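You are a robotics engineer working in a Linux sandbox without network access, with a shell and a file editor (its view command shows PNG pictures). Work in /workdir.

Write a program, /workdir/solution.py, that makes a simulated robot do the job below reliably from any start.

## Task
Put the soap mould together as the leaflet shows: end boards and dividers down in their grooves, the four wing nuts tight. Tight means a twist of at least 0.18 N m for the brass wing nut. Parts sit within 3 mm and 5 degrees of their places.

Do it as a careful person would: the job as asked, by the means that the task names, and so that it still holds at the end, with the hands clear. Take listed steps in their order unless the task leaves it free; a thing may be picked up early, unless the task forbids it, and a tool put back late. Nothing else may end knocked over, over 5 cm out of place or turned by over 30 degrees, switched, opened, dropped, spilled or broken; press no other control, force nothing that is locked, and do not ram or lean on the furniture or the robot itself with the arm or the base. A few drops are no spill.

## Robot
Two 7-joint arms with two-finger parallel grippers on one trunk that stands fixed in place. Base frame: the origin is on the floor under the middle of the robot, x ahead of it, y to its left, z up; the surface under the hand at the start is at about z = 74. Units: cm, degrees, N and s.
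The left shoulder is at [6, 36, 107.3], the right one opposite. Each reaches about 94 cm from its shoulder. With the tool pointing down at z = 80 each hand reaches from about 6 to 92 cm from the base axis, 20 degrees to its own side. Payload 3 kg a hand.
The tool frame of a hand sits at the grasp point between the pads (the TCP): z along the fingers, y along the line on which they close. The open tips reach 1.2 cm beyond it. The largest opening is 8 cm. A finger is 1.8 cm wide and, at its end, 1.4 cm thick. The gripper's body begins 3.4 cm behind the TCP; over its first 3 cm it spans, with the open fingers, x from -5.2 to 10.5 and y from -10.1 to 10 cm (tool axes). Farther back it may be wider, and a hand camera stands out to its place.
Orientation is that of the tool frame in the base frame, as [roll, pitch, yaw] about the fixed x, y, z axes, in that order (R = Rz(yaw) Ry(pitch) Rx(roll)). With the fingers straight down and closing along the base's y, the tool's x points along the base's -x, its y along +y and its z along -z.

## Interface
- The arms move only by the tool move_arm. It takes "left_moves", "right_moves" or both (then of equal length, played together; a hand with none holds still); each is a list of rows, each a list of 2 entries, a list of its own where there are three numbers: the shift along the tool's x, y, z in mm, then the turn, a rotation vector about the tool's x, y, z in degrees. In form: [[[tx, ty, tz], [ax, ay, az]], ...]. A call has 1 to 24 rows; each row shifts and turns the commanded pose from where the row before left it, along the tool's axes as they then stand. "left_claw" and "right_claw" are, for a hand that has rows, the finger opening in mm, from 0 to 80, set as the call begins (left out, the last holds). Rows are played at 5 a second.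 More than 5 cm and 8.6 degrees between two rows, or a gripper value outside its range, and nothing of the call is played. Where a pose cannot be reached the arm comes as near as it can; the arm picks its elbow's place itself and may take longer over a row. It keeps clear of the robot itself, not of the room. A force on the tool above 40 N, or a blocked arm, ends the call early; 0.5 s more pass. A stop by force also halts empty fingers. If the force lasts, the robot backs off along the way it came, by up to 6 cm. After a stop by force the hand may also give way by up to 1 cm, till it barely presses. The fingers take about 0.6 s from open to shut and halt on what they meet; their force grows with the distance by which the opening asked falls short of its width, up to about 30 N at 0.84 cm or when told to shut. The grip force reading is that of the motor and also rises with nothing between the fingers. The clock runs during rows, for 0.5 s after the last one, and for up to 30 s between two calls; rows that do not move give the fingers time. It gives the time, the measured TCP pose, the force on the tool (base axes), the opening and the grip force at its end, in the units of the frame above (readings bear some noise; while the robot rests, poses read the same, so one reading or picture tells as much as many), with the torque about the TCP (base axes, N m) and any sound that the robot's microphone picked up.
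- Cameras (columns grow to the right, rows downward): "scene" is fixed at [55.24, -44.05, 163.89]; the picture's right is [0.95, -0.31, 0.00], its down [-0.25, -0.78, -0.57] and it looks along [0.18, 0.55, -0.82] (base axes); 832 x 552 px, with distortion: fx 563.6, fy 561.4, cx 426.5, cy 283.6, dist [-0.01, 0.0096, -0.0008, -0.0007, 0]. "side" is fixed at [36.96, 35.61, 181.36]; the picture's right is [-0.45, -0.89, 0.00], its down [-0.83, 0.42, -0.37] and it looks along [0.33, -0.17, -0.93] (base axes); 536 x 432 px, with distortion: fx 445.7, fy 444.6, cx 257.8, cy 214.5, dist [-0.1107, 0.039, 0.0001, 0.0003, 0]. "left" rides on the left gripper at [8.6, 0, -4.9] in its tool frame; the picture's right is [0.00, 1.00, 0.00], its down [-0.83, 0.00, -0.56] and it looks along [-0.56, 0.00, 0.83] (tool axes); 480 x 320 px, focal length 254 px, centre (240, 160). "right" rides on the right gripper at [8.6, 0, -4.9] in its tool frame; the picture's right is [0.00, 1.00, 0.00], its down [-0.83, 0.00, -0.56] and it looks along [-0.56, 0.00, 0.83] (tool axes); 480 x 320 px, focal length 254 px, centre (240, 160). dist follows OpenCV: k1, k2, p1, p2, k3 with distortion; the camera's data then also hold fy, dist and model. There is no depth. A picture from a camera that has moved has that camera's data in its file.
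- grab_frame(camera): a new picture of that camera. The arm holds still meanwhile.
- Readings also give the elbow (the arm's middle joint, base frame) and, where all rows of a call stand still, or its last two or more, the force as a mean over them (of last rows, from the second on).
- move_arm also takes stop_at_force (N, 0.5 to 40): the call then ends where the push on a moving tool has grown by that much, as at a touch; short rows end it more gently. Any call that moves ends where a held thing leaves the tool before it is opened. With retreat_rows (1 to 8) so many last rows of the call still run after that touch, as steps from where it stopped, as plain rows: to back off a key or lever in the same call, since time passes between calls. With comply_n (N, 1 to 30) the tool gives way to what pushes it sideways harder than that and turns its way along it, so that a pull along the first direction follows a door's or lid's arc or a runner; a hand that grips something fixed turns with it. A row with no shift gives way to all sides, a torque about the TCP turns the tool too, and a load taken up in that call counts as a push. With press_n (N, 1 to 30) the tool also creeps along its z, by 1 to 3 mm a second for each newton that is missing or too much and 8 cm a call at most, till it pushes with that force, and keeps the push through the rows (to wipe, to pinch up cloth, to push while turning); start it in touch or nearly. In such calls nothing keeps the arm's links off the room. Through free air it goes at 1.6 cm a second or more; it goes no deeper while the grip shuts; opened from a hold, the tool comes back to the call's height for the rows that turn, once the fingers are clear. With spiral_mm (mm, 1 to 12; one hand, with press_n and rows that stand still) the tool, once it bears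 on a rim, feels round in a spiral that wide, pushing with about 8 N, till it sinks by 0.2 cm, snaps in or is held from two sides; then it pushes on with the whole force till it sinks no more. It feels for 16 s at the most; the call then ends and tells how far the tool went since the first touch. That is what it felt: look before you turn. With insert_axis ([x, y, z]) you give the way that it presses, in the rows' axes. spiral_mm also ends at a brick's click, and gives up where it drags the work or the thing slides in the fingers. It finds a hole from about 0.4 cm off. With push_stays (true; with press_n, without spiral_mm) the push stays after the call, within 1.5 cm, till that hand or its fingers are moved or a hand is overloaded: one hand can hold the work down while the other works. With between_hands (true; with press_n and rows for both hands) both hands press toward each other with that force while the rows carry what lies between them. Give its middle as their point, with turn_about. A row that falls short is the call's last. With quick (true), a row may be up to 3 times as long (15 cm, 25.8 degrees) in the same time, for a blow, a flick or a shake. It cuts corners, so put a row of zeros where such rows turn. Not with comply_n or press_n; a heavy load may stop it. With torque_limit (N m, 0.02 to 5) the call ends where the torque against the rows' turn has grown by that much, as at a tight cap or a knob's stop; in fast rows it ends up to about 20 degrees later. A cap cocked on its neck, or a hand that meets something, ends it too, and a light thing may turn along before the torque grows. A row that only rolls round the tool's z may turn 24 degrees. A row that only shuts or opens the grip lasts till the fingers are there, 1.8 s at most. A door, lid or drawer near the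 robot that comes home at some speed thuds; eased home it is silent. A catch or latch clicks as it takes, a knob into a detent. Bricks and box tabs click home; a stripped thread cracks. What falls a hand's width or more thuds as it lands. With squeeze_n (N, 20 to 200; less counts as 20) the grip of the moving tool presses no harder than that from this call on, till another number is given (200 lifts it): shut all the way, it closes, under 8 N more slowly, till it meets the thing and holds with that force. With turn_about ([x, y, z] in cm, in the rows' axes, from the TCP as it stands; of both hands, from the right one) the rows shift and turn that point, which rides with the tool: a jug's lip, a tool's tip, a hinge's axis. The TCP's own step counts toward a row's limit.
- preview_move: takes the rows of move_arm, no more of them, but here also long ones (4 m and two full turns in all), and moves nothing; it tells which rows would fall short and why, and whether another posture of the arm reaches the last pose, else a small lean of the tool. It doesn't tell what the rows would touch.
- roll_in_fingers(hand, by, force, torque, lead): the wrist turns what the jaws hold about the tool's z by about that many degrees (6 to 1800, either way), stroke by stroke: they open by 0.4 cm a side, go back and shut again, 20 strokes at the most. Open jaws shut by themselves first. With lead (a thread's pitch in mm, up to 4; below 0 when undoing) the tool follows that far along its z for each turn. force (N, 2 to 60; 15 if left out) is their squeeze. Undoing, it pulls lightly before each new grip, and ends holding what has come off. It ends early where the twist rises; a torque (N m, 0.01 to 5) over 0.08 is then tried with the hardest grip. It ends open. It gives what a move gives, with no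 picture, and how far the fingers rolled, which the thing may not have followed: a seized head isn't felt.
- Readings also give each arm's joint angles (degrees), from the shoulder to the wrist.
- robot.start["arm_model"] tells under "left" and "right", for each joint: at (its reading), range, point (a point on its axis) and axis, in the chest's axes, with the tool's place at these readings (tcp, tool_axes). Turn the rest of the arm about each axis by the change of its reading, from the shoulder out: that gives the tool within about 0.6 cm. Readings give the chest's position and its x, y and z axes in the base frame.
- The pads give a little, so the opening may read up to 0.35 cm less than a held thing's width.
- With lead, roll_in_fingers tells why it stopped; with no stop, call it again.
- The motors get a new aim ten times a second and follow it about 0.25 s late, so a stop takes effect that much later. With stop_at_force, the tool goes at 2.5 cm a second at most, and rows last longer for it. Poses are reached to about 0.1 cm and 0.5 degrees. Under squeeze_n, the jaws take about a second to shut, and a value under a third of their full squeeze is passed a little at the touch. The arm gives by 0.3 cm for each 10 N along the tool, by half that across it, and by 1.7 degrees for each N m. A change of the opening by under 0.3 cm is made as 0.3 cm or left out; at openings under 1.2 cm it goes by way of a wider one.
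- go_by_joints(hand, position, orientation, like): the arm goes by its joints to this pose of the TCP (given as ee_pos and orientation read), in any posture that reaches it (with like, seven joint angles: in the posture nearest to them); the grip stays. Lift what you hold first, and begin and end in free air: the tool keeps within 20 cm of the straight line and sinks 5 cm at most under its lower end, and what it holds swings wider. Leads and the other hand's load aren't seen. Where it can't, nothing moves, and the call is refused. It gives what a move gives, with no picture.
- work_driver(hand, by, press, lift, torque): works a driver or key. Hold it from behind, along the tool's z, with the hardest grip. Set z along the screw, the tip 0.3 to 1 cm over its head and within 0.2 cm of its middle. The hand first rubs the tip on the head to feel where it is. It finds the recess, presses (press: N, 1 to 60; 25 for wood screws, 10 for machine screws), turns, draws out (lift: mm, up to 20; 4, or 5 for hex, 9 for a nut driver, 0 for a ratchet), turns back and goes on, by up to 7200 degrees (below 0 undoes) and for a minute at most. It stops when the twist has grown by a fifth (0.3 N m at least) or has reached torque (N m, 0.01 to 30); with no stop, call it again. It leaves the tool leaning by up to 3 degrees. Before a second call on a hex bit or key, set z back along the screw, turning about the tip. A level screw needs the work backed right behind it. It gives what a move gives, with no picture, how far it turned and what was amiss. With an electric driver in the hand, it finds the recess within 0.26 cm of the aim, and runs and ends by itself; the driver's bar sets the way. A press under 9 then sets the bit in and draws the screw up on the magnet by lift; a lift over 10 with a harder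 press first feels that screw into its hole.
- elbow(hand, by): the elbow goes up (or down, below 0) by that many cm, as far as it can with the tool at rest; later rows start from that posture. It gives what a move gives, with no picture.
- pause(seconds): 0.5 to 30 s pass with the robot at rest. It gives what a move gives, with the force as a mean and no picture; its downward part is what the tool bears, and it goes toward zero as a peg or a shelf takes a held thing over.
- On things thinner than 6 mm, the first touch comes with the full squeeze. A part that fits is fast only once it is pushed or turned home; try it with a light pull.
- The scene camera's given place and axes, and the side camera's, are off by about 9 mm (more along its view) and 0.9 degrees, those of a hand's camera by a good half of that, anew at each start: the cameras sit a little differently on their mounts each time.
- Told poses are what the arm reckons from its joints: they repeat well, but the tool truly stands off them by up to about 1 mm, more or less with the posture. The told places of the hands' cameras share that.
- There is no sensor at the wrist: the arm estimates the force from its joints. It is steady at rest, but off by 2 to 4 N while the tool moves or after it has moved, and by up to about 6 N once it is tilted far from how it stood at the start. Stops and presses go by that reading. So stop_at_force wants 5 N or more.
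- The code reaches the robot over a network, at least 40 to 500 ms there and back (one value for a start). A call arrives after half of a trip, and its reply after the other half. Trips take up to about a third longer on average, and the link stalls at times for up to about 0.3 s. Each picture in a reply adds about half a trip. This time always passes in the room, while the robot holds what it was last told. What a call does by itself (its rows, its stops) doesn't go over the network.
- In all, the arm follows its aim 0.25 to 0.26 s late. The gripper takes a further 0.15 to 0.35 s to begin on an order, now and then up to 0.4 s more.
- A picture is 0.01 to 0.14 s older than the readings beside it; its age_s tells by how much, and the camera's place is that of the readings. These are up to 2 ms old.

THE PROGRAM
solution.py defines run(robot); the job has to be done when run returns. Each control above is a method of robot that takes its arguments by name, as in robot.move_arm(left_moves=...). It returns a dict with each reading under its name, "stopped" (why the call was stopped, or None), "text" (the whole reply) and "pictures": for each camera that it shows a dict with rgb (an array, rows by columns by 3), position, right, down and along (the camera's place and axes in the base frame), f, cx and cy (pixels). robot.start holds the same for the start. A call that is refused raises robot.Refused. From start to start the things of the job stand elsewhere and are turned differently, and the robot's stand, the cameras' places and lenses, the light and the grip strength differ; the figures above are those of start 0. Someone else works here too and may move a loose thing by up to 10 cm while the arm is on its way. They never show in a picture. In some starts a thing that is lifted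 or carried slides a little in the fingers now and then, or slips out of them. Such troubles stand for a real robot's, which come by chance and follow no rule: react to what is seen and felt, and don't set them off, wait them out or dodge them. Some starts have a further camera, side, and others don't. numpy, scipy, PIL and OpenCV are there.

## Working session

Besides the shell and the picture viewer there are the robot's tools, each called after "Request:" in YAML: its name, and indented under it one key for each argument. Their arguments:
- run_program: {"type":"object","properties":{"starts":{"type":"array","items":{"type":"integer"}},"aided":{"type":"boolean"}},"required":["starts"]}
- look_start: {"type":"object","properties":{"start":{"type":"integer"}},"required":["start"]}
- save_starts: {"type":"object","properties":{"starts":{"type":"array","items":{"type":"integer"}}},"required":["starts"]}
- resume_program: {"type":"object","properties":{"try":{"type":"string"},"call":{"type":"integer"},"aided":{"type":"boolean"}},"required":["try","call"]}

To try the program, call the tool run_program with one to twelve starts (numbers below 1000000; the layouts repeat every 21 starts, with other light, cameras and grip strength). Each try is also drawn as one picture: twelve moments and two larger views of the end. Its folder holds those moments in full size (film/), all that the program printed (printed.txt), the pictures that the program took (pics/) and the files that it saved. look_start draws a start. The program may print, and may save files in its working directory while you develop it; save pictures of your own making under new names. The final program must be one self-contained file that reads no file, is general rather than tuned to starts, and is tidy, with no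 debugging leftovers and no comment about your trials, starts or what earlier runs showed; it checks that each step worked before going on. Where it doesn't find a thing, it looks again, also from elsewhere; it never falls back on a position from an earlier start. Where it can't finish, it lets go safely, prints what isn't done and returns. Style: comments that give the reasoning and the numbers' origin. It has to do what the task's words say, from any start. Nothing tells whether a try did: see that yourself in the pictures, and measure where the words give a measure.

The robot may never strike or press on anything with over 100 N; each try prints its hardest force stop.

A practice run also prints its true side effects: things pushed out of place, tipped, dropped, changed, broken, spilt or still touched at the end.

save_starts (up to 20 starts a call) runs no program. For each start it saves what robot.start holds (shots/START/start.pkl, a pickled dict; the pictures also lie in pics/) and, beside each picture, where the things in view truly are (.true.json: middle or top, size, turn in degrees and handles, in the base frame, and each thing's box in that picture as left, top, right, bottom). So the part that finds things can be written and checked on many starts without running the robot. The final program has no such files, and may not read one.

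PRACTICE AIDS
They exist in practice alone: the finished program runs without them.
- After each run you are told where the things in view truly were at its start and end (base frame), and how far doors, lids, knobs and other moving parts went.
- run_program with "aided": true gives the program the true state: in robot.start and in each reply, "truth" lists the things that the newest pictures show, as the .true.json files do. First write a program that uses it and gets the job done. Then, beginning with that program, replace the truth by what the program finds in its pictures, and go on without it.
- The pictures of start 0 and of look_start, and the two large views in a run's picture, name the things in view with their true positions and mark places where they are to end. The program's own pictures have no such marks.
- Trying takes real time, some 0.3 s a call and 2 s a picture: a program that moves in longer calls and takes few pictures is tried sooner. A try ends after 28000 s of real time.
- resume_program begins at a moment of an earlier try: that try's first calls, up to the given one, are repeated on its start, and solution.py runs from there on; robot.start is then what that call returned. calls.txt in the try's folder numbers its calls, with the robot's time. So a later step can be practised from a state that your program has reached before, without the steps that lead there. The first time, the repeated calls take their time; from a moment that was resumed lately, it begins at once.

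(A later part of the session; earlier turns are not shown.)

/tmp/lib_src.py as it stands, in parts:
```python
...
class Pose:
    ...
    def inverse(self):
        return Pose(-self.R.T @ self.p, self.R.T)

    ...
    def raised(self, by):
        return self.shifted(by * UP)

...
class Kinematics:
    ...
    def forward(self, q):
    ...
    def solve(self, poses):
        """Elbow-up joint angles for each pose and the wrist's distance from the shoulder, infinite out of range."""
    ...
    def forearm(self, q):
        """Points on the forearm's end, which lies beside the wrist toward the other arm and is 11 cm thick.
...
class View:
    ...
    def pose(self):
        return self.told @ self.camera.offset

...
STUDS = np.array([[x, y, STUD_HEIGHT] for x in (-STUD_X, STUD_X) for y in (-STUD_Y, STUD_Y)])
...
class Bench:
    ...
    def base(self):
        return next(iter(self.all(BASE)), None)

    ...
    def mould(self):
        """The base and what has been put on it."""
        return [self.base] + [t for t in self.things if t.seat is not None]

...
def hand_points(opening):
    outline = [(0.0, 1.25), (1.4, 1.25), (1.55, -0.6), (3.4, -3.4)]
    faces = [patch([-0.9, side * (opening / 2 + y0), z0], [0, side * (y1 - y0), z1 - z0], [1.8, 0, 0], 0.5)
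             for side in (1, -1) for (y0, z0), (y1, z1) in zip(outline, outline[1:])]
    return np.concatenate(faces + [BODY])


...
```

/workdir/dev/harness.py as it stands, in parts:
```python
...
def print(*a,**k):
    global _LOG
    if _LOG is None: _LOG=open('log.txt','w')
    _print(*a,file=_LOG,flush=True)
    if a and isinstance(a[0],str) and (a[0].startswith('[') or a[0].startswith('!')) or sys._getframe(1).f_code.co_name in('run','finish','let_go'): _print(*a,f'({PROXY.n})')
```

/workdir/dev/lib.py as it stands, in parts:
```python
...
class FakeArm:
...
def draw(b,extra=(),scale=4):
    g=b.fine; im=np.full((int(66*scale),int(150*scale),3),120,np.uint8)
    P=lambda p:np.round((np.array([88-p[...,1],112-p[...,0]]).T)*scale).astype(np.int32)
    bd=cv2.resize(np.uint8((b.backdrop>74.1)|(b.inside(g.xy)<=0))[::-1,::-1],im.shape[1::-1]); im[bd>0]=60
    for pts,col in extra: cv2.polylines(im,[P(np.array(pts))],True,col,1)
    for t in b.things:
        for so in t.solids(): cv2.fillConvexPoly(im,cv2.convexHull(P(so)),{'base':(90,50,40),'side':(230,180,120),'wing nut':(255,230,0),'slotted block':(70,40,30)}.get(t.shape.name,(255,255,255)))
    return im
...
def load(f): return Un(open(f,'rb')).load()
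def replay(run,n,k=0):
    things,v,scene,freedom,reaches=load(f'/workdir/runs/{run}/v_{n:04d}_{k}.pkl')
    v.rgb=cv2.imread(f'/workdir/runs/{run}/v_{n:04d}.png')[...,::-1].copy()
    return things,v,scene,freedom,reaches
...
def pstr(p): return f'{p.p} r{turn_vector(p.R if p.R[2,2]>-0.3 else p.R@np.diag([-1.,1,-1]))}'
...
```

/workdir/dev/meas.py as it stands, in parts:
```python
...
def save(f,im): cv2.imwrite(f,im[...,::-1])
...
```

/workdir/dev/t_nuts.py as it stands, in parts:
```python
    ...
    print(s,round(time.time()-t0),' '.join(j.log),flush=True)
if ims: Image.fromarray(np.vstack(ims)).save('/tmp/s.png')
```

```bash
cd /workdir; grep -a -B6 -A3 "STOP" runs/076_start1059/log.txt | grep -a -B6 -A3 "40\|above\|over" | grep -av "^    " | cut -c1-260 | grep -a -B5 -A2 "STOP.*\(above\|40 N\|too\)" | head -20; grep -a "STOP" runs/076_start1059/log.txt | sed 's/.*STOP//' | sed 's/row [0-9]*//' | sort | uniq -c; echo; dev/lg 076_start1061 690 701 240;  dev/lg 076_start1067 652 657 240
```

```text
      1  stopped in  (left hand): the force on the tool passed its limit a
      1  stopped in  (left hand): the torque grew by the amount asked; th
      3  stopped in  (left hand): the torque grew by the amount asked; the

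691 t1396.0 r t<close_on n4 p[60.41 -24.07 81.56] e[-0.01 -0.02 -0.06] F[0.2 1.8 -0.1] Tz-0.09 o4.82
 fit wing nut share 0.96 [58.84 -23.9 75.02] r[48.84 -55.17 -84.95] d[-0.19 -0.02 -0.01] [0. -0. 0.02]
693 t1397.3 r m<close_on n1 p[60.19 -24.08 79.5] e[-0.03 -0.02 -0.11] F[1.2 1.2 -1.4] Tz-0.1 o4.82
694 t1400.1 r m<lower n10 p[60.2 -24.14 75.57] e[-0.02 -0.08 -0.04] F[1.4 0.7 0.3] Tz-0.17 o4.82
695 t1402.4 r grip<close_on n6 p[60.19 -24.15 75.57] e[-0.04 -0.09 -0.04] F[0.8 0.7 -1.8] Tz-0.12 o3.72
 fit wing nut held share 0.85 [-1.18 -0.01 1.41] r[-56.02 -55.97 76.89] d[-0.35 -0.01 0.19] [-0.08 7.94 0.05]
697 t1407.8 r t<put_down n21 p[59.37 -5.11 86.71] e[-0.13 0.02 -0.13] F[1.4 -1. 0.2] Tz-0.06 o3.72
698 t1409.5 r t<put_down n5 p[59.41 -5.18 77.91] e[-0.09 -0.05 -0.16] F[2. -1.3 -1.6] Tz-0.16 o3.72
 fit wing nut held share 1.00 [-0.59 -0. 1.09] r[-77.33 77.12 -63.83] d[0.6 0. -0.32] [-0.02 -6.94 0.03]
 slid wing nut [0.71 0.01 0.28] [0.76 0. -0.16] [-0.02 -6.94 0.03]
 fit wing nut held share 1.00 [-0.82 0.01 1.22] r[-76.56 76.43 -64.34] d[0.01 0.01 0.] [-0.05 -0.01 0.05]
700 t1411.4 r m<lower n5 p[59.47 -5.21 77.45] e[-0.03 -0.08 1.39] F[2.8 -1.3 -0.9] Tz-0.31 o3.72 STOP row 3 (right hand): the force on the tool changed by as muc
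Looking again: the right hand met something at [59.5 -5.2 77.5].
== let_go 700 t=1411.4 []
652 t1304.9 r t<put_down n20 p[59.44 -5.15 87.01] e[-0.07 -0.01 0.04] F[0.8 0.7 -1.4] Tz0.08 o3.73
654 t1308.3 r t<put_down n5 p[59.51 -5.17 78.08] e[0. -0.03 0.02] F[2.4 -1.5 -1.6] Tz0.03 o3.73
 fit wing nut held share 1.00 [-0.53 -0.04 1.18] r[-76.79 76.41 -64.23] d[0.16 -0.02 -0.06] [-0.06 1.06 0.08]
 slid wing nut [0.18 0.02 0.1] [0.14 -0.02 -0.08] [-0.06 1.06 0.08]
 fit wing nut held share 1.00 [-0.83 -0.03 1.33] r[-76.48 76.43 -64.27] d[0.01 -0.03 0.01] [0.04 -0. 0.07]
656 t1310.2 r m<lower n5 p[59.54 -5.28 77.43] e[0.04 -0.14 1.36] F[3.3 -2.5 1.] Tz-0.14 o3.73 STOP row 4 (right hand): the force on the tool changed by as muc
Looking again: the right hand met something at [59.5 -5.3 77.4].
== let_go 656 t=1310.2 []
```

```bash
cd /workdir; grep -a -B7 -A4 "passed its limit" runs/076_start1059/log.txt | cut -c1-230; grep -a "^697 \|^698 \|^700 " runs/076_start1061/log.txt | grep -ao "q\[.*\]"; grep -a "^survey" runs/076_start1061/log.txt | sed -n '3p' | cut -c1-900; ls runs/076_start1061/film runs/076_start1061/pics | head -30; sed -n '696,702p' runs/076_start1061/calls.txt | cut -c1-200
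```

```text
661 t1245.3 l roll<screw_down n9 p[56.48 -6.17 82.47] e[-0.    0.03 -0.04] F[-0.4 -0.9 -1.7] Tz-0.15 o5.02 q[0,51,46,99,-45,51,-22]
662 t1247.5 l grip<screw_down n5 p[56.47 -6.19 82.45] e[-0.01  0.01 -0.06] F[-0.6 -1.1 -1.6] Tz-0.18 o1.41 q[0,51,46,99,-45,51,-22]
663 t1254.3 l screw<screw_down n23 p[56.44 -6.21 82.39] e[-0.04 -0.01 -0.12] F[-1.8 -2.4 -1.6] Tz-0.12 o1.41 q[-12,66,65,97,-67,64,-193]
664 t1256.1 l grip<screw_down n4 p[56.44 -6.23 82.5 ] e[-0.04 -0.03 -0.01] F[ 0.3 -0.7 -2.1] Tz-0.06 o5.02 q[-12,66,65,97,-67,64,-193]
    twist -0.06 True
665 t1258.5 l roll<screw_down n9 p[56.47 -6.21 82.53] e[-0.01 -0.01  0.02] F[ 0.3 -0.3 -2.2] Tz-0.07 o5.02 q[0,51,46,99,-46,51,-22]
666 t1260.8 l grip<screw_down n5 p[56.47 -6.2  82.52] e[-0.01  0.    0.01] F[-0.1 -0.6 -2.2] Tz-0.1 o1.37 q[0,51,46,99,-46,51,-22]
667 t1262.2 l screw<screw_down n23 p[56.26 -6.26 82.6 ] e[-0.22 -0.06  0.09] F[-3.4  1.7  1.9] Tz-0.07 o1.29 q[-2,52,49,99,-48,52,-41] STOP stopped in row 4 (left hand): the force on the tool passed its limit a
668 t1263.0 l screw<screw_down n1 p[56.25 -6.25 82.61] e[-0.01  0.01  0.01] F[-4.8  1.3  0.6] Tz-0.09 o1.29 q[-2,52,49,99,-48,53,-44]
669 t1263.8 l screw<screw_down n1 p[56.25 -6.26 82.61] e[-0.01  0.    0.01] F[-4.8  0.3 -0.4] Tz-0.09 o1.29 q[-2,53,50,99,-49,53,-48]
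670 t1264.6 l screw<screw_down n1 p[56.24 -6.25 82.61] e[-0.02  0.01  0.01] F[-4.5  0.4 -0.8] Tz0.02 o1.29 q[-2,53,50,99,-49,54,-51]
671 t1265.6 l screw<screw_down n1 p[56.25 -6.25 82.62] e[-0.01  0.01  0.02] F[-4.8  1.7 -0.3] Tz0.05 o1.29 q[-3,53,50,99,-50,54,-54]
q[46,38,-3,101,-56,72,-42]
q[46,49,-3,97,-58,68,-37]
q[46,49,-3,96,-58,68,-37]
survey 747 took 16.0 [('base', None, [61.7, 21.7, 77.9]), ('side', 0, [66.4, 21.8, 78.4]), ('side', 1, [57.0, 21.6, 78.4]), ('divider', 1, [61.9, 15.7, 79.3]), ('divider', 2, [61.8, 19.8, 79.3]), ('divider', 3, [61.7, 23.8, 79.3]), ('divider', 4, [61.6, 27.8, 79.3]), ('end board', 0, [61.8, 11.4, 78.3]), ('end board', 5, [61.4, 32.0, 78.4]), ('wing nut', 0, [66.7, 9.0, 82.0]), ('wing nut', 2, [66.1, 34.6, 82.1]), ('wing nut', 3, [56.8, 34.4, 82.1]), ('slotted block', None, [82.2, -29.2, 75.1]), ('wing nut', None, [59.9, -24.0, 74.6])]
runs/076_start1061/film:
00_0s.png
01_48s.png
02_105s.png
03_182s.png
04_285s.png
05_444s.png
06_682s.png
07_844s.png
08_1066s.png
09_1315s.png
10_1636s.png
11_1962s.png

runs/076_start1061/pics:
000_left.json
000_left.png
000_right.json
000_right.png
000_scene.json
000_scene.png
000_side.json
000_side.png
001_left.json
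001_left.png
002_right.json
002_right.png
006_right.json
006_right.png
008_right.json
696 1402.7 s grab_frame
697 1407.8 s move_arm
698 1409.5 s move_arm
699 1409.8 s grab_frame
700 1411.4 s move_arm
701 1411.7 s grab_frame
702 1412.0 s grab_frame
```

```bash
cd /workdir; grep -a "^survey" runs/076_start1067/log.txt | cut -c1-100; dev/py <<'E'
import re
for run,sv,n,q in (('076_start1061',747,699,[46,49,-3,96,-58,68,-37]),('076_start1067',703,655,None)):
    import glob
    f=min(glob.glob(f'/workdir/runs/{run}/survey_*.pkl'),key=lambda f:abs(int(re.findall(r'survey_(\d+)',f)[0])-sv))
    things,v,scene,_,_=replay(run,n)
    b=load(f)[1]; b.things=[t for t in scene if not t.holder]
    tool=v.tool.raised(-0.5); print(run,b.state,pstr(tool),tool.tool_lean,tool.tool_yaw)
    k=FakeArm('right').kinematics; q,_=k.solve([tool]); print(q.round(0))
    fa=k.forearm(q)[0]; hp=tool(hand_points(3.7)); mo=np.concatenate([t.pose(t.shape.points) for t in b.mould()]+[b.base.pose(STUDS)])
    for name,p in (('forearm',fa),('hand',hp)):
        d=cdist(p,mo); i,j=np.unravel_index(d.argmin(),d.shape); print(name,d.min(),p[i],mo[j],tool.inverse()(p[i]),'lowest',p[p[:,2].argmin()])
    print(k.forward(q)[2][0].round(1))
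    im=draw(b,[(p[None]*[1,1,1]+[[0,0,0],[.2,0,0]],(255,0,0)) for p in np.r_[fa,hp] if p[2]<84],5)
    Image.fromarray(np.hstack([im,cv2.resize(v.rgb,(495,330))])).save(f'/tmp/s_{run[-2:]}.png')
Image.fromarray(np.vstack([np.array(Image.open(f'/tmp/s_{k}.png')) for k in ('61','67')])).save('/tmp/s.png')
E
```

```text
survey 42 took 8.9 [('base', None, [75.0, -4.7, 77.8]), ('slotted block', None, [67.6, -38.2, 75.2])
survey 288 took 9.9 [('base', None, [61.8, 2.5, 77.7]), ('side', 0, [66.6, 2.5, 78.3]), ('side', 1, 
survey 351 took 10.6 [('base', None, [61.8, 2.5, 77.7]), ('side', 0, [66.6, 2.5, 78.3]), ('side', 1,
survey 415 took 11.2 [('base', None, [61.8, 2.5, 77.7]), ('side', 0, [66.6, 2.5, 78.3]), ('side', 1,
survey 703 took 13.2 [('base', None, [61.6, 21.4, 77.7]), ('side', 0, [66.4, 21.4, 78.4]), ('side', 
survey 764 took 15.0 [('base', None, [61.6, 21.4, 77.7]), ('side', 0, [66.4, 21.4, 78.3]), ('side', 
survey 954 took 14.9 [('base', None, [61.5, 31.1, 77.7]), ('side', 0, [66.2, 31.3, 78.4]), ('side', 
survey 1004 took 14.5 [('base', None, [61.5, 31.2, 77.7]), ('side', 0, [66.2, 31.2, 78.3]), ('side',
survey 1116 took 12.2 [('base', None, [61.4, 31.1, 77.7]), ('side', 0, [66.2, 31.2, 78.3]), ('side',
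076_start1061 [61.702 21.752 91.259] [59.431 -5.172 77.427] r[-58.248  33.362 109.014] [-48.503 -28.464   0.   ] 120.41869475352222
[[ 43.  49.   0.  96. -60.  69. -36.]]
forearm 11.02011051912555 [48.947  5.688 88.983] [56.076  8.139 80.945] [  1.452   3.546 -18.62 ] lowest [41.121  1.064 81.497]
hand 0.6669731670821678 [58.627  6.669 80.435] [58.496  7.284 80.214] [ -3.4  -5.3 -10.5] lowest [57.871  1.633 75.383]
[[  6.  -36.  107.3]
 [  6.  -36.  107.3]
 [ 23.4 -19.6 128. ]
 [ 27.3 -15.9 121.7]
 [ 48.2   3.6  94.8]
 [ 48.2   3.6  94.8]
 [ 55.2   2.   83. ]]
076_start1067 [61.653 21.404 90.142] [59.498 -5.207 77.591] r[-57.852  33.198 108.895] [-48.322 -28.145   0.   ] 120.13560442379185
[[ 43.  49.   0.  96. -60.  69. -36.]]
forearm 10.919091739398748 [49.076  5.623 89.212] [55.889  7.937 80.998] [  1.447   3.553 -18.607] lowest [41.223  1.085 81.704]
hand 0.6258424044521178 [64.688  6.953 78.846] [65.29   7.077 78.73 ] [ -3.4   -10.6    -7.243] lowest [54.332 -0.494 75.582]
[[  6.  -36.  107.3]
 [  6.  -36.  107.3]
 [ 23.4 -19.7 128.1]
 [ 27.3 -16.  121.8]
 [ 48.3   3.6  95. ]
 [ 48.3   3.6  95. ]
 [ 55.3   2.   83.2]]
```

View /tmp/s.png

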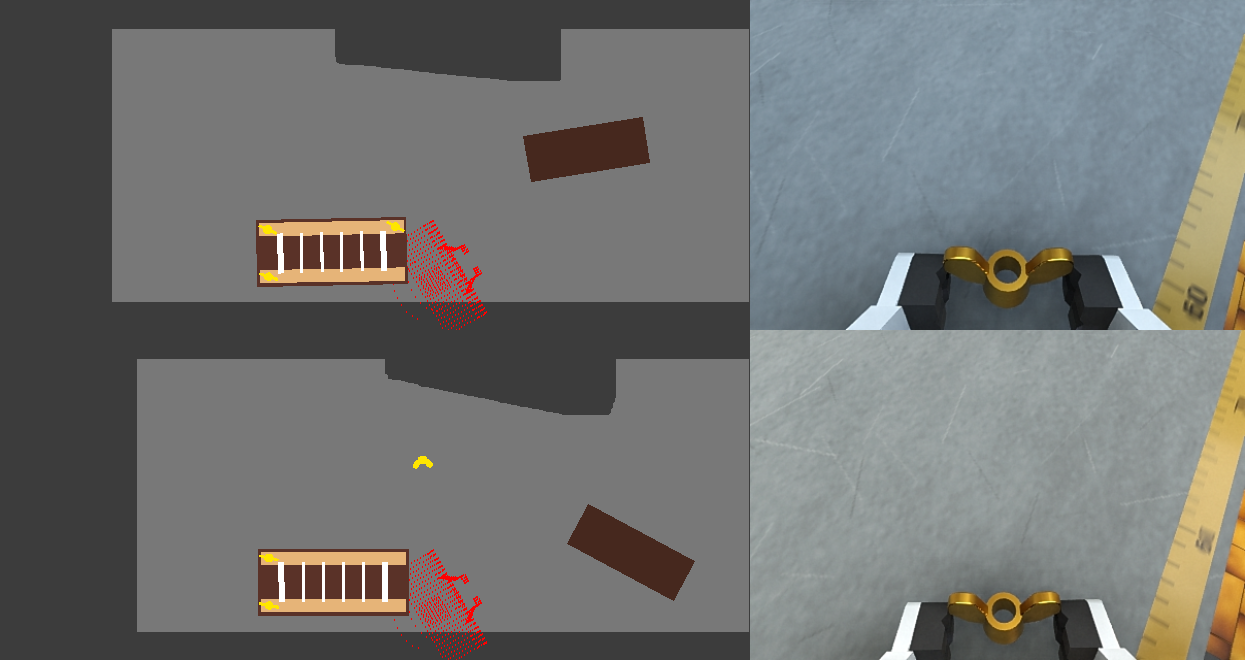

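```bash
cd /workdir; dev/lg 076_start1067 305 311 200 | grep -a "fit\|Look\|==";  dev/lg 076_start1067 368 374 200 | grep -a "fit\|Look\|=="; grep -a "^survey \(288\|351\|415\)" runs/076_start1067/log.txt | grep -ao "^survey [0-9]*\|('slotted.*" | sed "s/('wing.*//" | cut -c1-330;  dev/lg 076_start1064 496 502 200;  dev/lg 076_start1064 630 636 200; dev/lg 076_start1064 738 749 200 | cut -c1-150; python3 -c "
from PIL import Image; import glob
f=['runs/076_start1067/fit_0310.jpg','runs/076_start1067/fit_0373.jpg','runs/076_start1064/fit_0501.jpg','runs/076_start1064/fit_0635.jpg']; im=[Image.open(x).resize((720,480)) for x in f]
W=Image.new('RGB',(1440,960)); [W.paste(x,(720*(i%2),480*(i//2))) for i,x in enumerate(im)]; W.save('/tmp/s.png')"
```

```text
 fit side share 1.00 [66.55 2.51 75.73] r[-0.21 -0.04 89.51] d[-0.01 0.04 0.] [0. 0. -0.01]
 fit side share 0.87 [57.11 2.59 75.78] r[-0.33 0.11 -90.41] d[0.01 0.04 0.] [0. -0. 0.01]
 fit divider share 0.93 [61.8 0.55 75.81] r[0.01 0.01 89.1] d[-0.01 -0.01 0.05] [0. 0.01 -0.41]
== insert_board 308 t=542.9 []
== take 308 t=542.9 ['right', 'divider']
 fit slotted block+2 share 0.45 [67.65 -38.06 73.86] r[0. 0. 62.69] d[-0.02 0.07 -0.09] [0. 0. -0.04]
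Looking again: the slotted block is not where it was.
== let_go 310 t=548.7 []
 fit side share 1.00 [66.56 2.5 75.71] r[-0.13 0.13 89.44] d[0.03 0.01 0.] [0. -0. -0.07]
 fit side share 0.88 [57.14 2.55 75.76] r[-0.23 0.02 -90.6] d[-0.01 -0.03 0.] [-0. -0. -0.]
 fit divider share 1.00 [61.85 4.51 75.75] r[-0.06 -0.04 89.24] d[-0.02 -0.01 0.02] [-0.01 -0.06 -0.48]
== insert_board 371 t=656.4 []
== take 371 t=656.4 ['right', 'divider']
 fit slotted block+1 share 0.39 [67.65 -37.82 73.86] r[0. 0. 62.12] d[0.09 0.46 -0.09] [0. 0. -0.06]
Looking again: the slotted block is not where it was.
== let_go 373 t=660.2 []
survey 288
('slotted block', None, [67.6, -38.2, 75.2]), ('divider', None, [66.1, -39.8, 78.3]), ('divider', None, [68.5, -36.4, 78.3]), ('divider', None, [70.3, -32.8, 78.3]), 
survey 351
('slotted block', None, [67.6, -38.4, 75.2]), ('divider', None, [68.5, -36.3, 78.3]), ('divider', None, [70.2, -33.2, 78.3]), 
survey 415
('slotted block', None, [67.6, -38.1, 75.2]), ('divider', None, [70.6, -32.6, 78.3]), 
497 t811.6 l grip<release n4 p[74. 30.92 76.11] e[0. -0.08 0.05] F[1.9 1.6 1.6] Tz-0.34 o4.83
498 t812.9 l m<release n4 p[73.99 30.98 82.97] e[-0.01 -0.02 -0.09] F[0.9 2.2 -0.4] Tz-0.44 o4.83
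 fit wing nut share 0.96 [65.84 24.37 75.03] r[65.95 -3.19 -4.91] d[-0.16 -0.05 0.] [0. 0. -5.53]
 fit wing nut share 0.64 [65.86 24.29 74.75] r[-21.88 -128.58 -119.42] d[-0.14 -0.04 -0.02] [-0. 0. -7.32]
 fit wing nut share 0.60 [65.75 24.25 74.77] r[-6.82 124.39 112.79] d[-0.25 -0.08 -0.] [0. 0. -5.72]
 fit wing nut share 0.29 [65.66 24.91 76.05] r[0. 0. 6.91] d[-0.34 -0.47 -0.] [0. 0. 6.91]
 fit wing nut share 0.19 [66.54 25.94 73.99] r[0. 0. 178.38] d[0.54 0.56 -0.01] [0. 0. -1.62]
 fit wing nut share 0.25 [74.29 31.12 75.02] r[2.05 -96.92 -149.25] d[0.29 -0.44 -0.] [0. 0. 2.42]
 fit wing nut share 0.22 [74.59 31.86 74.77] r[90.93 -27.83 -7.62] d[0.59 0.21 -0.] [-0. 0. -22.03]
 fit wing nut share 0.23 [74.12 31.15 74.77] r[92.94 19.67 -0.08] d[0.12 -0.49 0.] [-0. -0. 11.89]
 fit wing nut share 0.73 [74.16 30.69 76.05] r[0. 0. 179.02] d[0.16 0.09 -0.] [0. 0. -0.98]
 fit wing nut share 0.73 [74.13 30.67 73.99] r[0. 0. -0.89] d[0.13 0.07 -0.01] [0. 0. -0.89]
== move_nut 499 t=812.9 ['wing nut']
== take 499 t=812.9 ['left', 'wing nut']
500 t819.0 l t<close_on n15 p[74.2 30.65 81.38] e[0.04 -0.03 0.05] F[-2. 0.8 0.] Tz-0.07 o4.83
 fit wing nut share 0.30 [74.07 31.11 76.05] r[0. -0. -178.67] d[-0.08 0.42 -0.] [-0. 0. 2.3]
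Looking again: the wing nut is not where it was.
== let_go 501 t=819.0 []
631 t1084.5 l grip<release n4 p[74. 30.88 76.07] e[-0. -0.12 0.01] F[-0.5 3.2 3.5] Tz-0.22 o4.83
632 t1085.8 l m<release n4 p[73.97 30.98 83.13] e[-0.03 -0.02 0.07] F[1.1 1.9 -0.4] Tz-0.17 o4.83
 fit wing nut share 0.20 [74.12 30.79 75.03] r[2.4 -96.73 -148.94] d[0.12 -0.37 -0.] [0. 0. 2.85]
 fit wing nut share 0.31 [74.26 30.68 74.77] r[92.55 -21.47 -1.62] d[0.26 -0.56 -0.] [-0. 0. -14.13]
 fit wing nut share 0.27 [74.11 30.76 74.77] r[92.98 19.5 -0.23] d[0.11 -0.49 0.] [-0. -0. 11.69]
 fit wing nut share 0.77 [74.18 30.26 76.05] r[0. -0. -179.03] d[0.18 0.06 -0.] [-0. 0. 0.97]
 fit wing nut share 0.75 [74.14 30.27 73.99] r[0. 0. 0.85] d[0.14 0.07 -0.01] [0. 0. 0.85]
== move_nut 633 t=1085.8 ['wing nut']
== take 633 t=1085.8 ['left', 'wing nut']
634 t1091.7 l t<close_on n15 p[74.2 30.23 81.44] e[0.02 -0.03 0.11] F[-1.9 0.6 0.7] Tz-0.16 o4.83
 fit wing nut share 0.34 [74.15 30.69 76.04] r[0. -0. -175.92] d[-0.03 0.42 -0.01] [0. -0. 3.1]
Looking again: the wing nut is not where it was.
== let_go 635 t=1091.7 []
738 t1317.5 l screw<screw_down n23 p[56.37 -8.34 82.44] e[0.05 -0.01 -0.06] F[-1.7 2.3 1.] Tz-0.07 o1.39
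739 t1319.4 l grip<screw_down n4 p[56.37 -8.34 82.44] e[0.05 -0.01 -0.06] F[-1.6 2.3 0.9] Tz-0.04 o5.0
 twist -0.030000000000000006 True
740 t1321.8 l roll<screw_down n9 p[56.33 -8.32 82.46] e[0.01 0.01 -0.04] F[-0.9 2.3 0.] Tz-0.2 o5.0
741 t1324.2 l grip<screw_down n5 p[56.35 -8.3 82.46] e[0.03 0.03 -0.04] F[-0.7 2. 0.1] Tz-0.23 o1.38
742 t1327.5 l screw<screw_down n23 p[56.32 -8.35 82.56] e[-0. -0.02 0.06] F[-0.9 0.4 0.4] Tz-0.31 o1.28 STOP row 10 (left hand): the torque grew by th
743 t1328.2 l screw<screw_down n1 p[56.33 -8.35 82.56] e[0.01 0. 0.] F[-2.5 1.6 0.2] Tz0.06 o1.29
744 t1329.0 l screw<screw_down n1 p[56.33 -8.35 82.56] e[0.01 0. 0.] F[-1. 2.6 -1.] Tz0.09 o1.29
745 t1329.7 l screw<screw_down n1 p[56.33 -8.35 82.56] e[0.01 0. 0.] F[-1.2 0.8 1.1] Tz0.23 o1.29
746 t1331.5 l grip<screw_down n4 p[56.33 -8.35 82.56] e[0.01 0. 0.] F[0.4 0.5 -1.] Tz-0.15 o5.0
 twist 0.38 False
747 t1332.9 l m<screw_down n4 p[56.29 -8.35 89.59] e[-0.03 0. 0.03] F[-1.8 1.1 -2.8] Tz-0.21 o5.0
 fit wing nut share 0.78 [56.49 -8.19 81.36] r[0.15 -0.44 -123.64] d[0.17 0.14 0.36] [-0.28 -0.25 8.96]
Looking again: the wing nut did not come tight.
== let_go 748 t=1332.9 []
```

View /tmp/s.png

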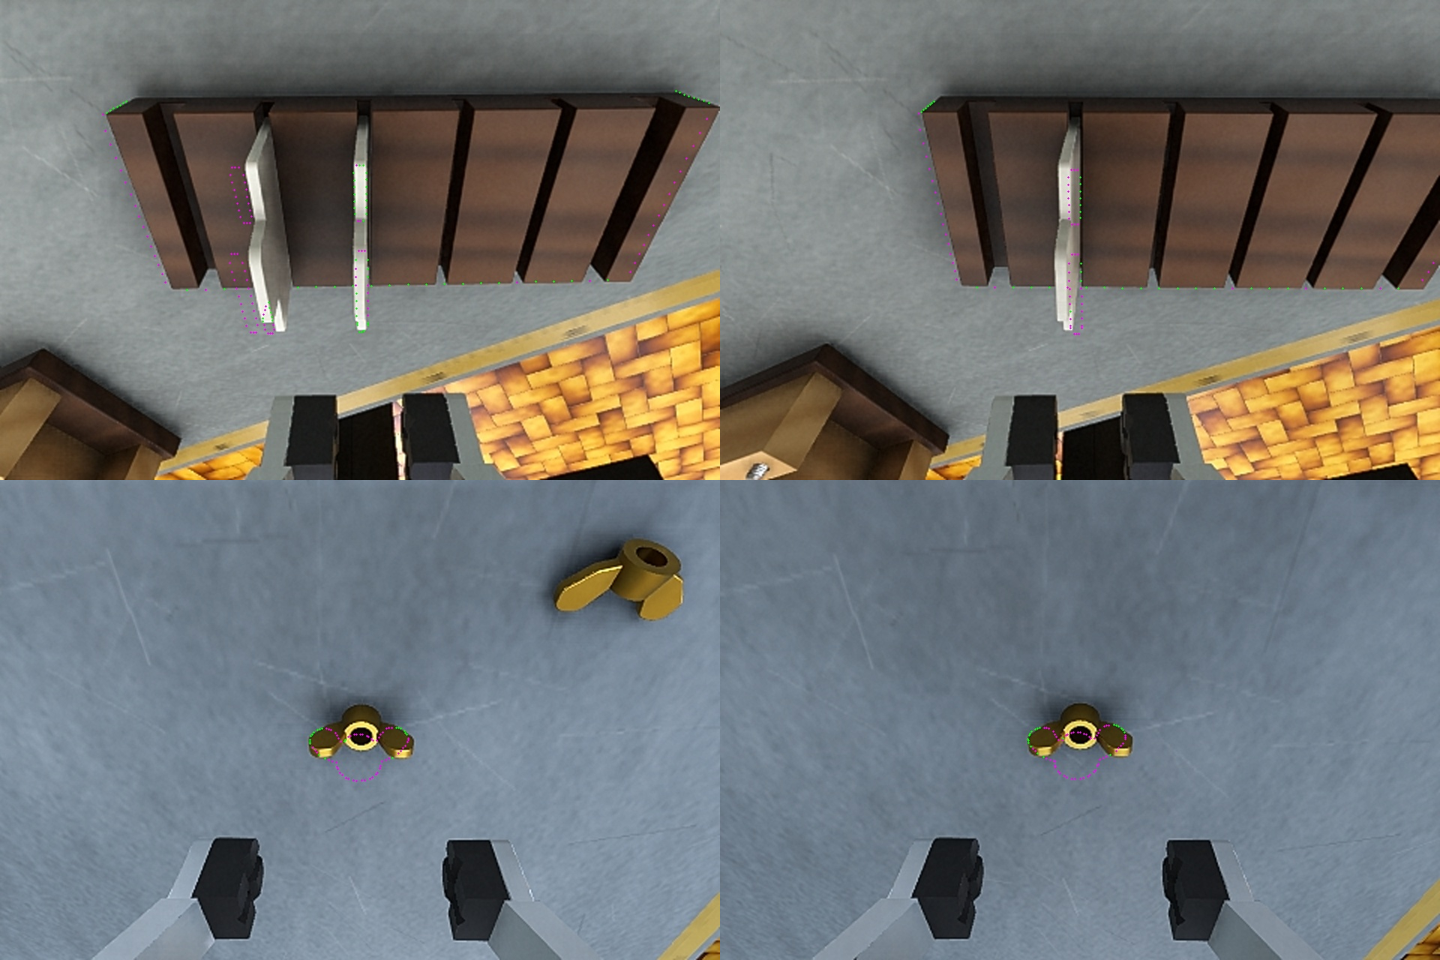

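```bash
cd /workdir; dev/lg 076_start1067 955 960 200 | cut -c1-150; dev/lg 076_start1069 342 347 200| cut -c1-150;  dev/lg 076_start1070 668 673 200| cut -c1-150; grep -a "^== right_side\|add side\|^== insert .*" runs/076_start1070/log.txt | head -12 | cut -c1-120; dev/lg 076_start1070 148 215 200 | grep -a "fit side" | cut -c1-100 | awk 'NR%3==1'; python3 -c "
from PIL import Image; import glob
def last(r,n): return max((f for f in glob.glob(f'runs/076_start{r}/fit_*') if int(f[-8:-4])<=n))
f=[last(1067,959),last(1069,346),last(1070,672)]; im=[Image.open(x).resize((600,400)) for x in f]
W=Image.new('RGB',(1800,400)); [W.paste(x,(600*i,0)) for i,x in enumerate(im)]; W.save('/tmp/s.png')"
```

```text
955 t1942.9 l t<close_on n12 p[60.96 -5.9 81.76] e[-0.08 -0. -0.01] F[0.7 -0.3 1.4] Tz-0.1 o4.8
 fit wing nut share 1.00 [61.17 -5.71 73.99] r[0. 0. -30.33] d[0.13 0.19 0.01] [0. 0. 0.25]
957 t1944.3 l m<close_on n1 p[61.09 -5.75 79.79] e[-0.08 -0.04 0.] F[0.3 0.2 2.5] Tz-0.11 o4.8
958 t1946.9 l m<lower n9 p[61.11 -5.66 75.72] e[-0.06 0.05 -0.07] F[1.7 0.2 3.2] Tz0.0 o4.8
959 t1949.4 l grip<close_on n6 p[61.12 -5.66 75.75] e[-0.05 0.04 -0.04] F[1.9 0. 3.1] Tz0.07 o0.0
Looking again: the fingers missed the wing nut.
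== let_go 959 t=1949.4 []
342 t643.3 l t<close_on n4 p[66.17 34.05 81.52] e[-0. -0.04 -0.1] F[-0.2 -0.6 -0.7] Tz-0.01 o4.78
 fit wing nut share 0.86 [64.36 33.7 74.69] r[54.26 88.4 68.9] d[-0.45 -0.1 -0.07] [0. 0. 2.56]
344 t644.8 l m<close_on n1 p[65.71 34.02 79.52] e[0. -0.03 -0.03] F[0.3 -1.5 -0.7] Tz0.08 o4.78
345 t647.4 l m<lower n9 p[65.65 34.02 75.56] e[-0.06 -0.03 0.01] F[-1.8 -1.5 2.2] Tz-0.09 o4.78
346 t650.4 l grip<close_on n6 p[65.66 33.99 75.56] e[-0.05 -0.06 0.01] F[-0.6 -1.1 -0.4] Tz-0.01 o0.0
Looking again: the fingers missed the wing nut.
== let_go 346 t=650.4 []
668 t1116.4 l t<close_on n3 p[69.84 30.35 81.64] e[0. 0.02 0.02] F[-0.5 -0.6 1.1] Tz0.0 o4.82
 fit wing nut share 0.96 [69.86 28.52 74.68] r[-12.92 126.26 115.63] d[0.06 -0.41 -0.06] [-0. -0. 1.36]
670 t1117.5 l m<close_on n1 p[69.86 29.96 79.55] e[-0.01 0.04 -0.01] F[-1.5 -0.8 1.3] Tz0.08 o4.82
671 t1120.1 l m<lower n10 p[69.87 29.99 75.57] e[0. 0.07 0.01] F[0.1 0.7 1.4] Tz0.03 o4.81
672 t1122.5 l grip<close_on n6 p[69.88 29.97 75.57] e[0.02 0.05 0.01] F[0. 0.6 0.8] Tz-0.06 o0.0
Looking again: the fingers missed the wing nut.
== let_go 672 t=1122.5 []
  add side [75.4  34.08 76.59] [0.9 0.7]
  add side [71.13 51.22 76.59] [0.65 0.87]
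== insert 49 t=80.5 ['left', 1]
== insert 105 t=160.8 ['left', 0]
  add side [57.3   3.82 78.44] [0.95]
  add side [72.52 49.91 76.51] [0.06 0.05]
  add side [74.08 50.44 75.23] [0.7  0.59 0.71 0.59 0.59 0.71 0.59 0.43 0.59 0.7  0.59 0.7  0.71 0.59 0.71 0.37]
== right_side 149 t=220.4 ['side']
== right_side 166 t=275.1 ['side']
== insert 195 t=327.9 ['left', 0]
== insert 217 t=360.1 ['right', 0]
== insert 236 t=382.7 ['right', 5]
 fit side share 1.00 [76.46 49.35 75.21] r[-76.06 -58.23 57.47] d[-0.13 -0.4 -0.03] [-0. 0. -0.07]
 fit side held share 0.00 [0.22 2.6 0.37] r[88.99 15.76 -15.76] d[0. 0. 0.] [-0. -0. -0.]
 fit side share 1.00 [76.25 48.69 88.39] r[-23.1 -87.94 -22.92] d[0. 0.01 -0.01] [-0. -0. 0.14]
 fit side held share 1.00 [-2.23 -0. 3.63] r[0.02 -30.57 -0.04] d[-0. 0. -0.17] [0.02 -0.95 -0.02]
 fit side share 0.51 [73.96 49.98 74.01] r[0.34 0.24 -120.23] d[-0.03 -0.01 0.01] [-0. 0. -0.07]
 fit side held share 0.85 [0.01 -0. 4.61] r[-1.14 0.04 179.97] d[-0.07 -0. 0.11] [-0.02 -0.68 -0.03]
 fit side held share 0.85 [0.01 -0.01 4.61] r[-1.15 0.06 179.93] d[0. -0. 0.01] [-0.01 -0. -0.04]
 fit side held share 0.85 [0.08 0.03 4.5] r[0.09 -0.06 -179.75] d[0. 0.03 0.] [-0.04 -0.01 0.25]
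 fit side share 1.00 [66.52 3.11 75.82] r[-0.02 -0.04 86.29] d[-0.02 -0.01 -0.05] [0.01 -0.04 0.09]
```

View /tmp/s.png

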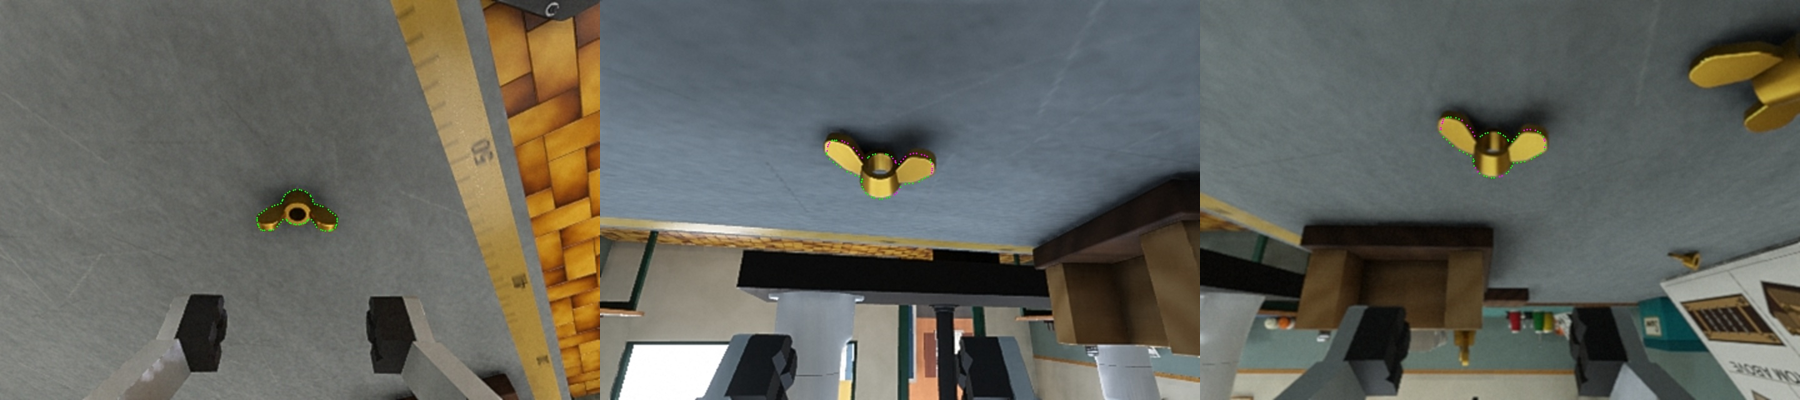

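```bash
cd /workdir; wc -l src/*.py
```

```text
   218 src/a_core.py
   157 src/b_arm.py
   189 src/c_view.py
   168 src/d_shapes.py
   220 src/e_find.py
   274 src/f_bench.py
   178 src/g_plan.py
   264 src/h_job.py
   666 src/i_job.py
  2334 total
```

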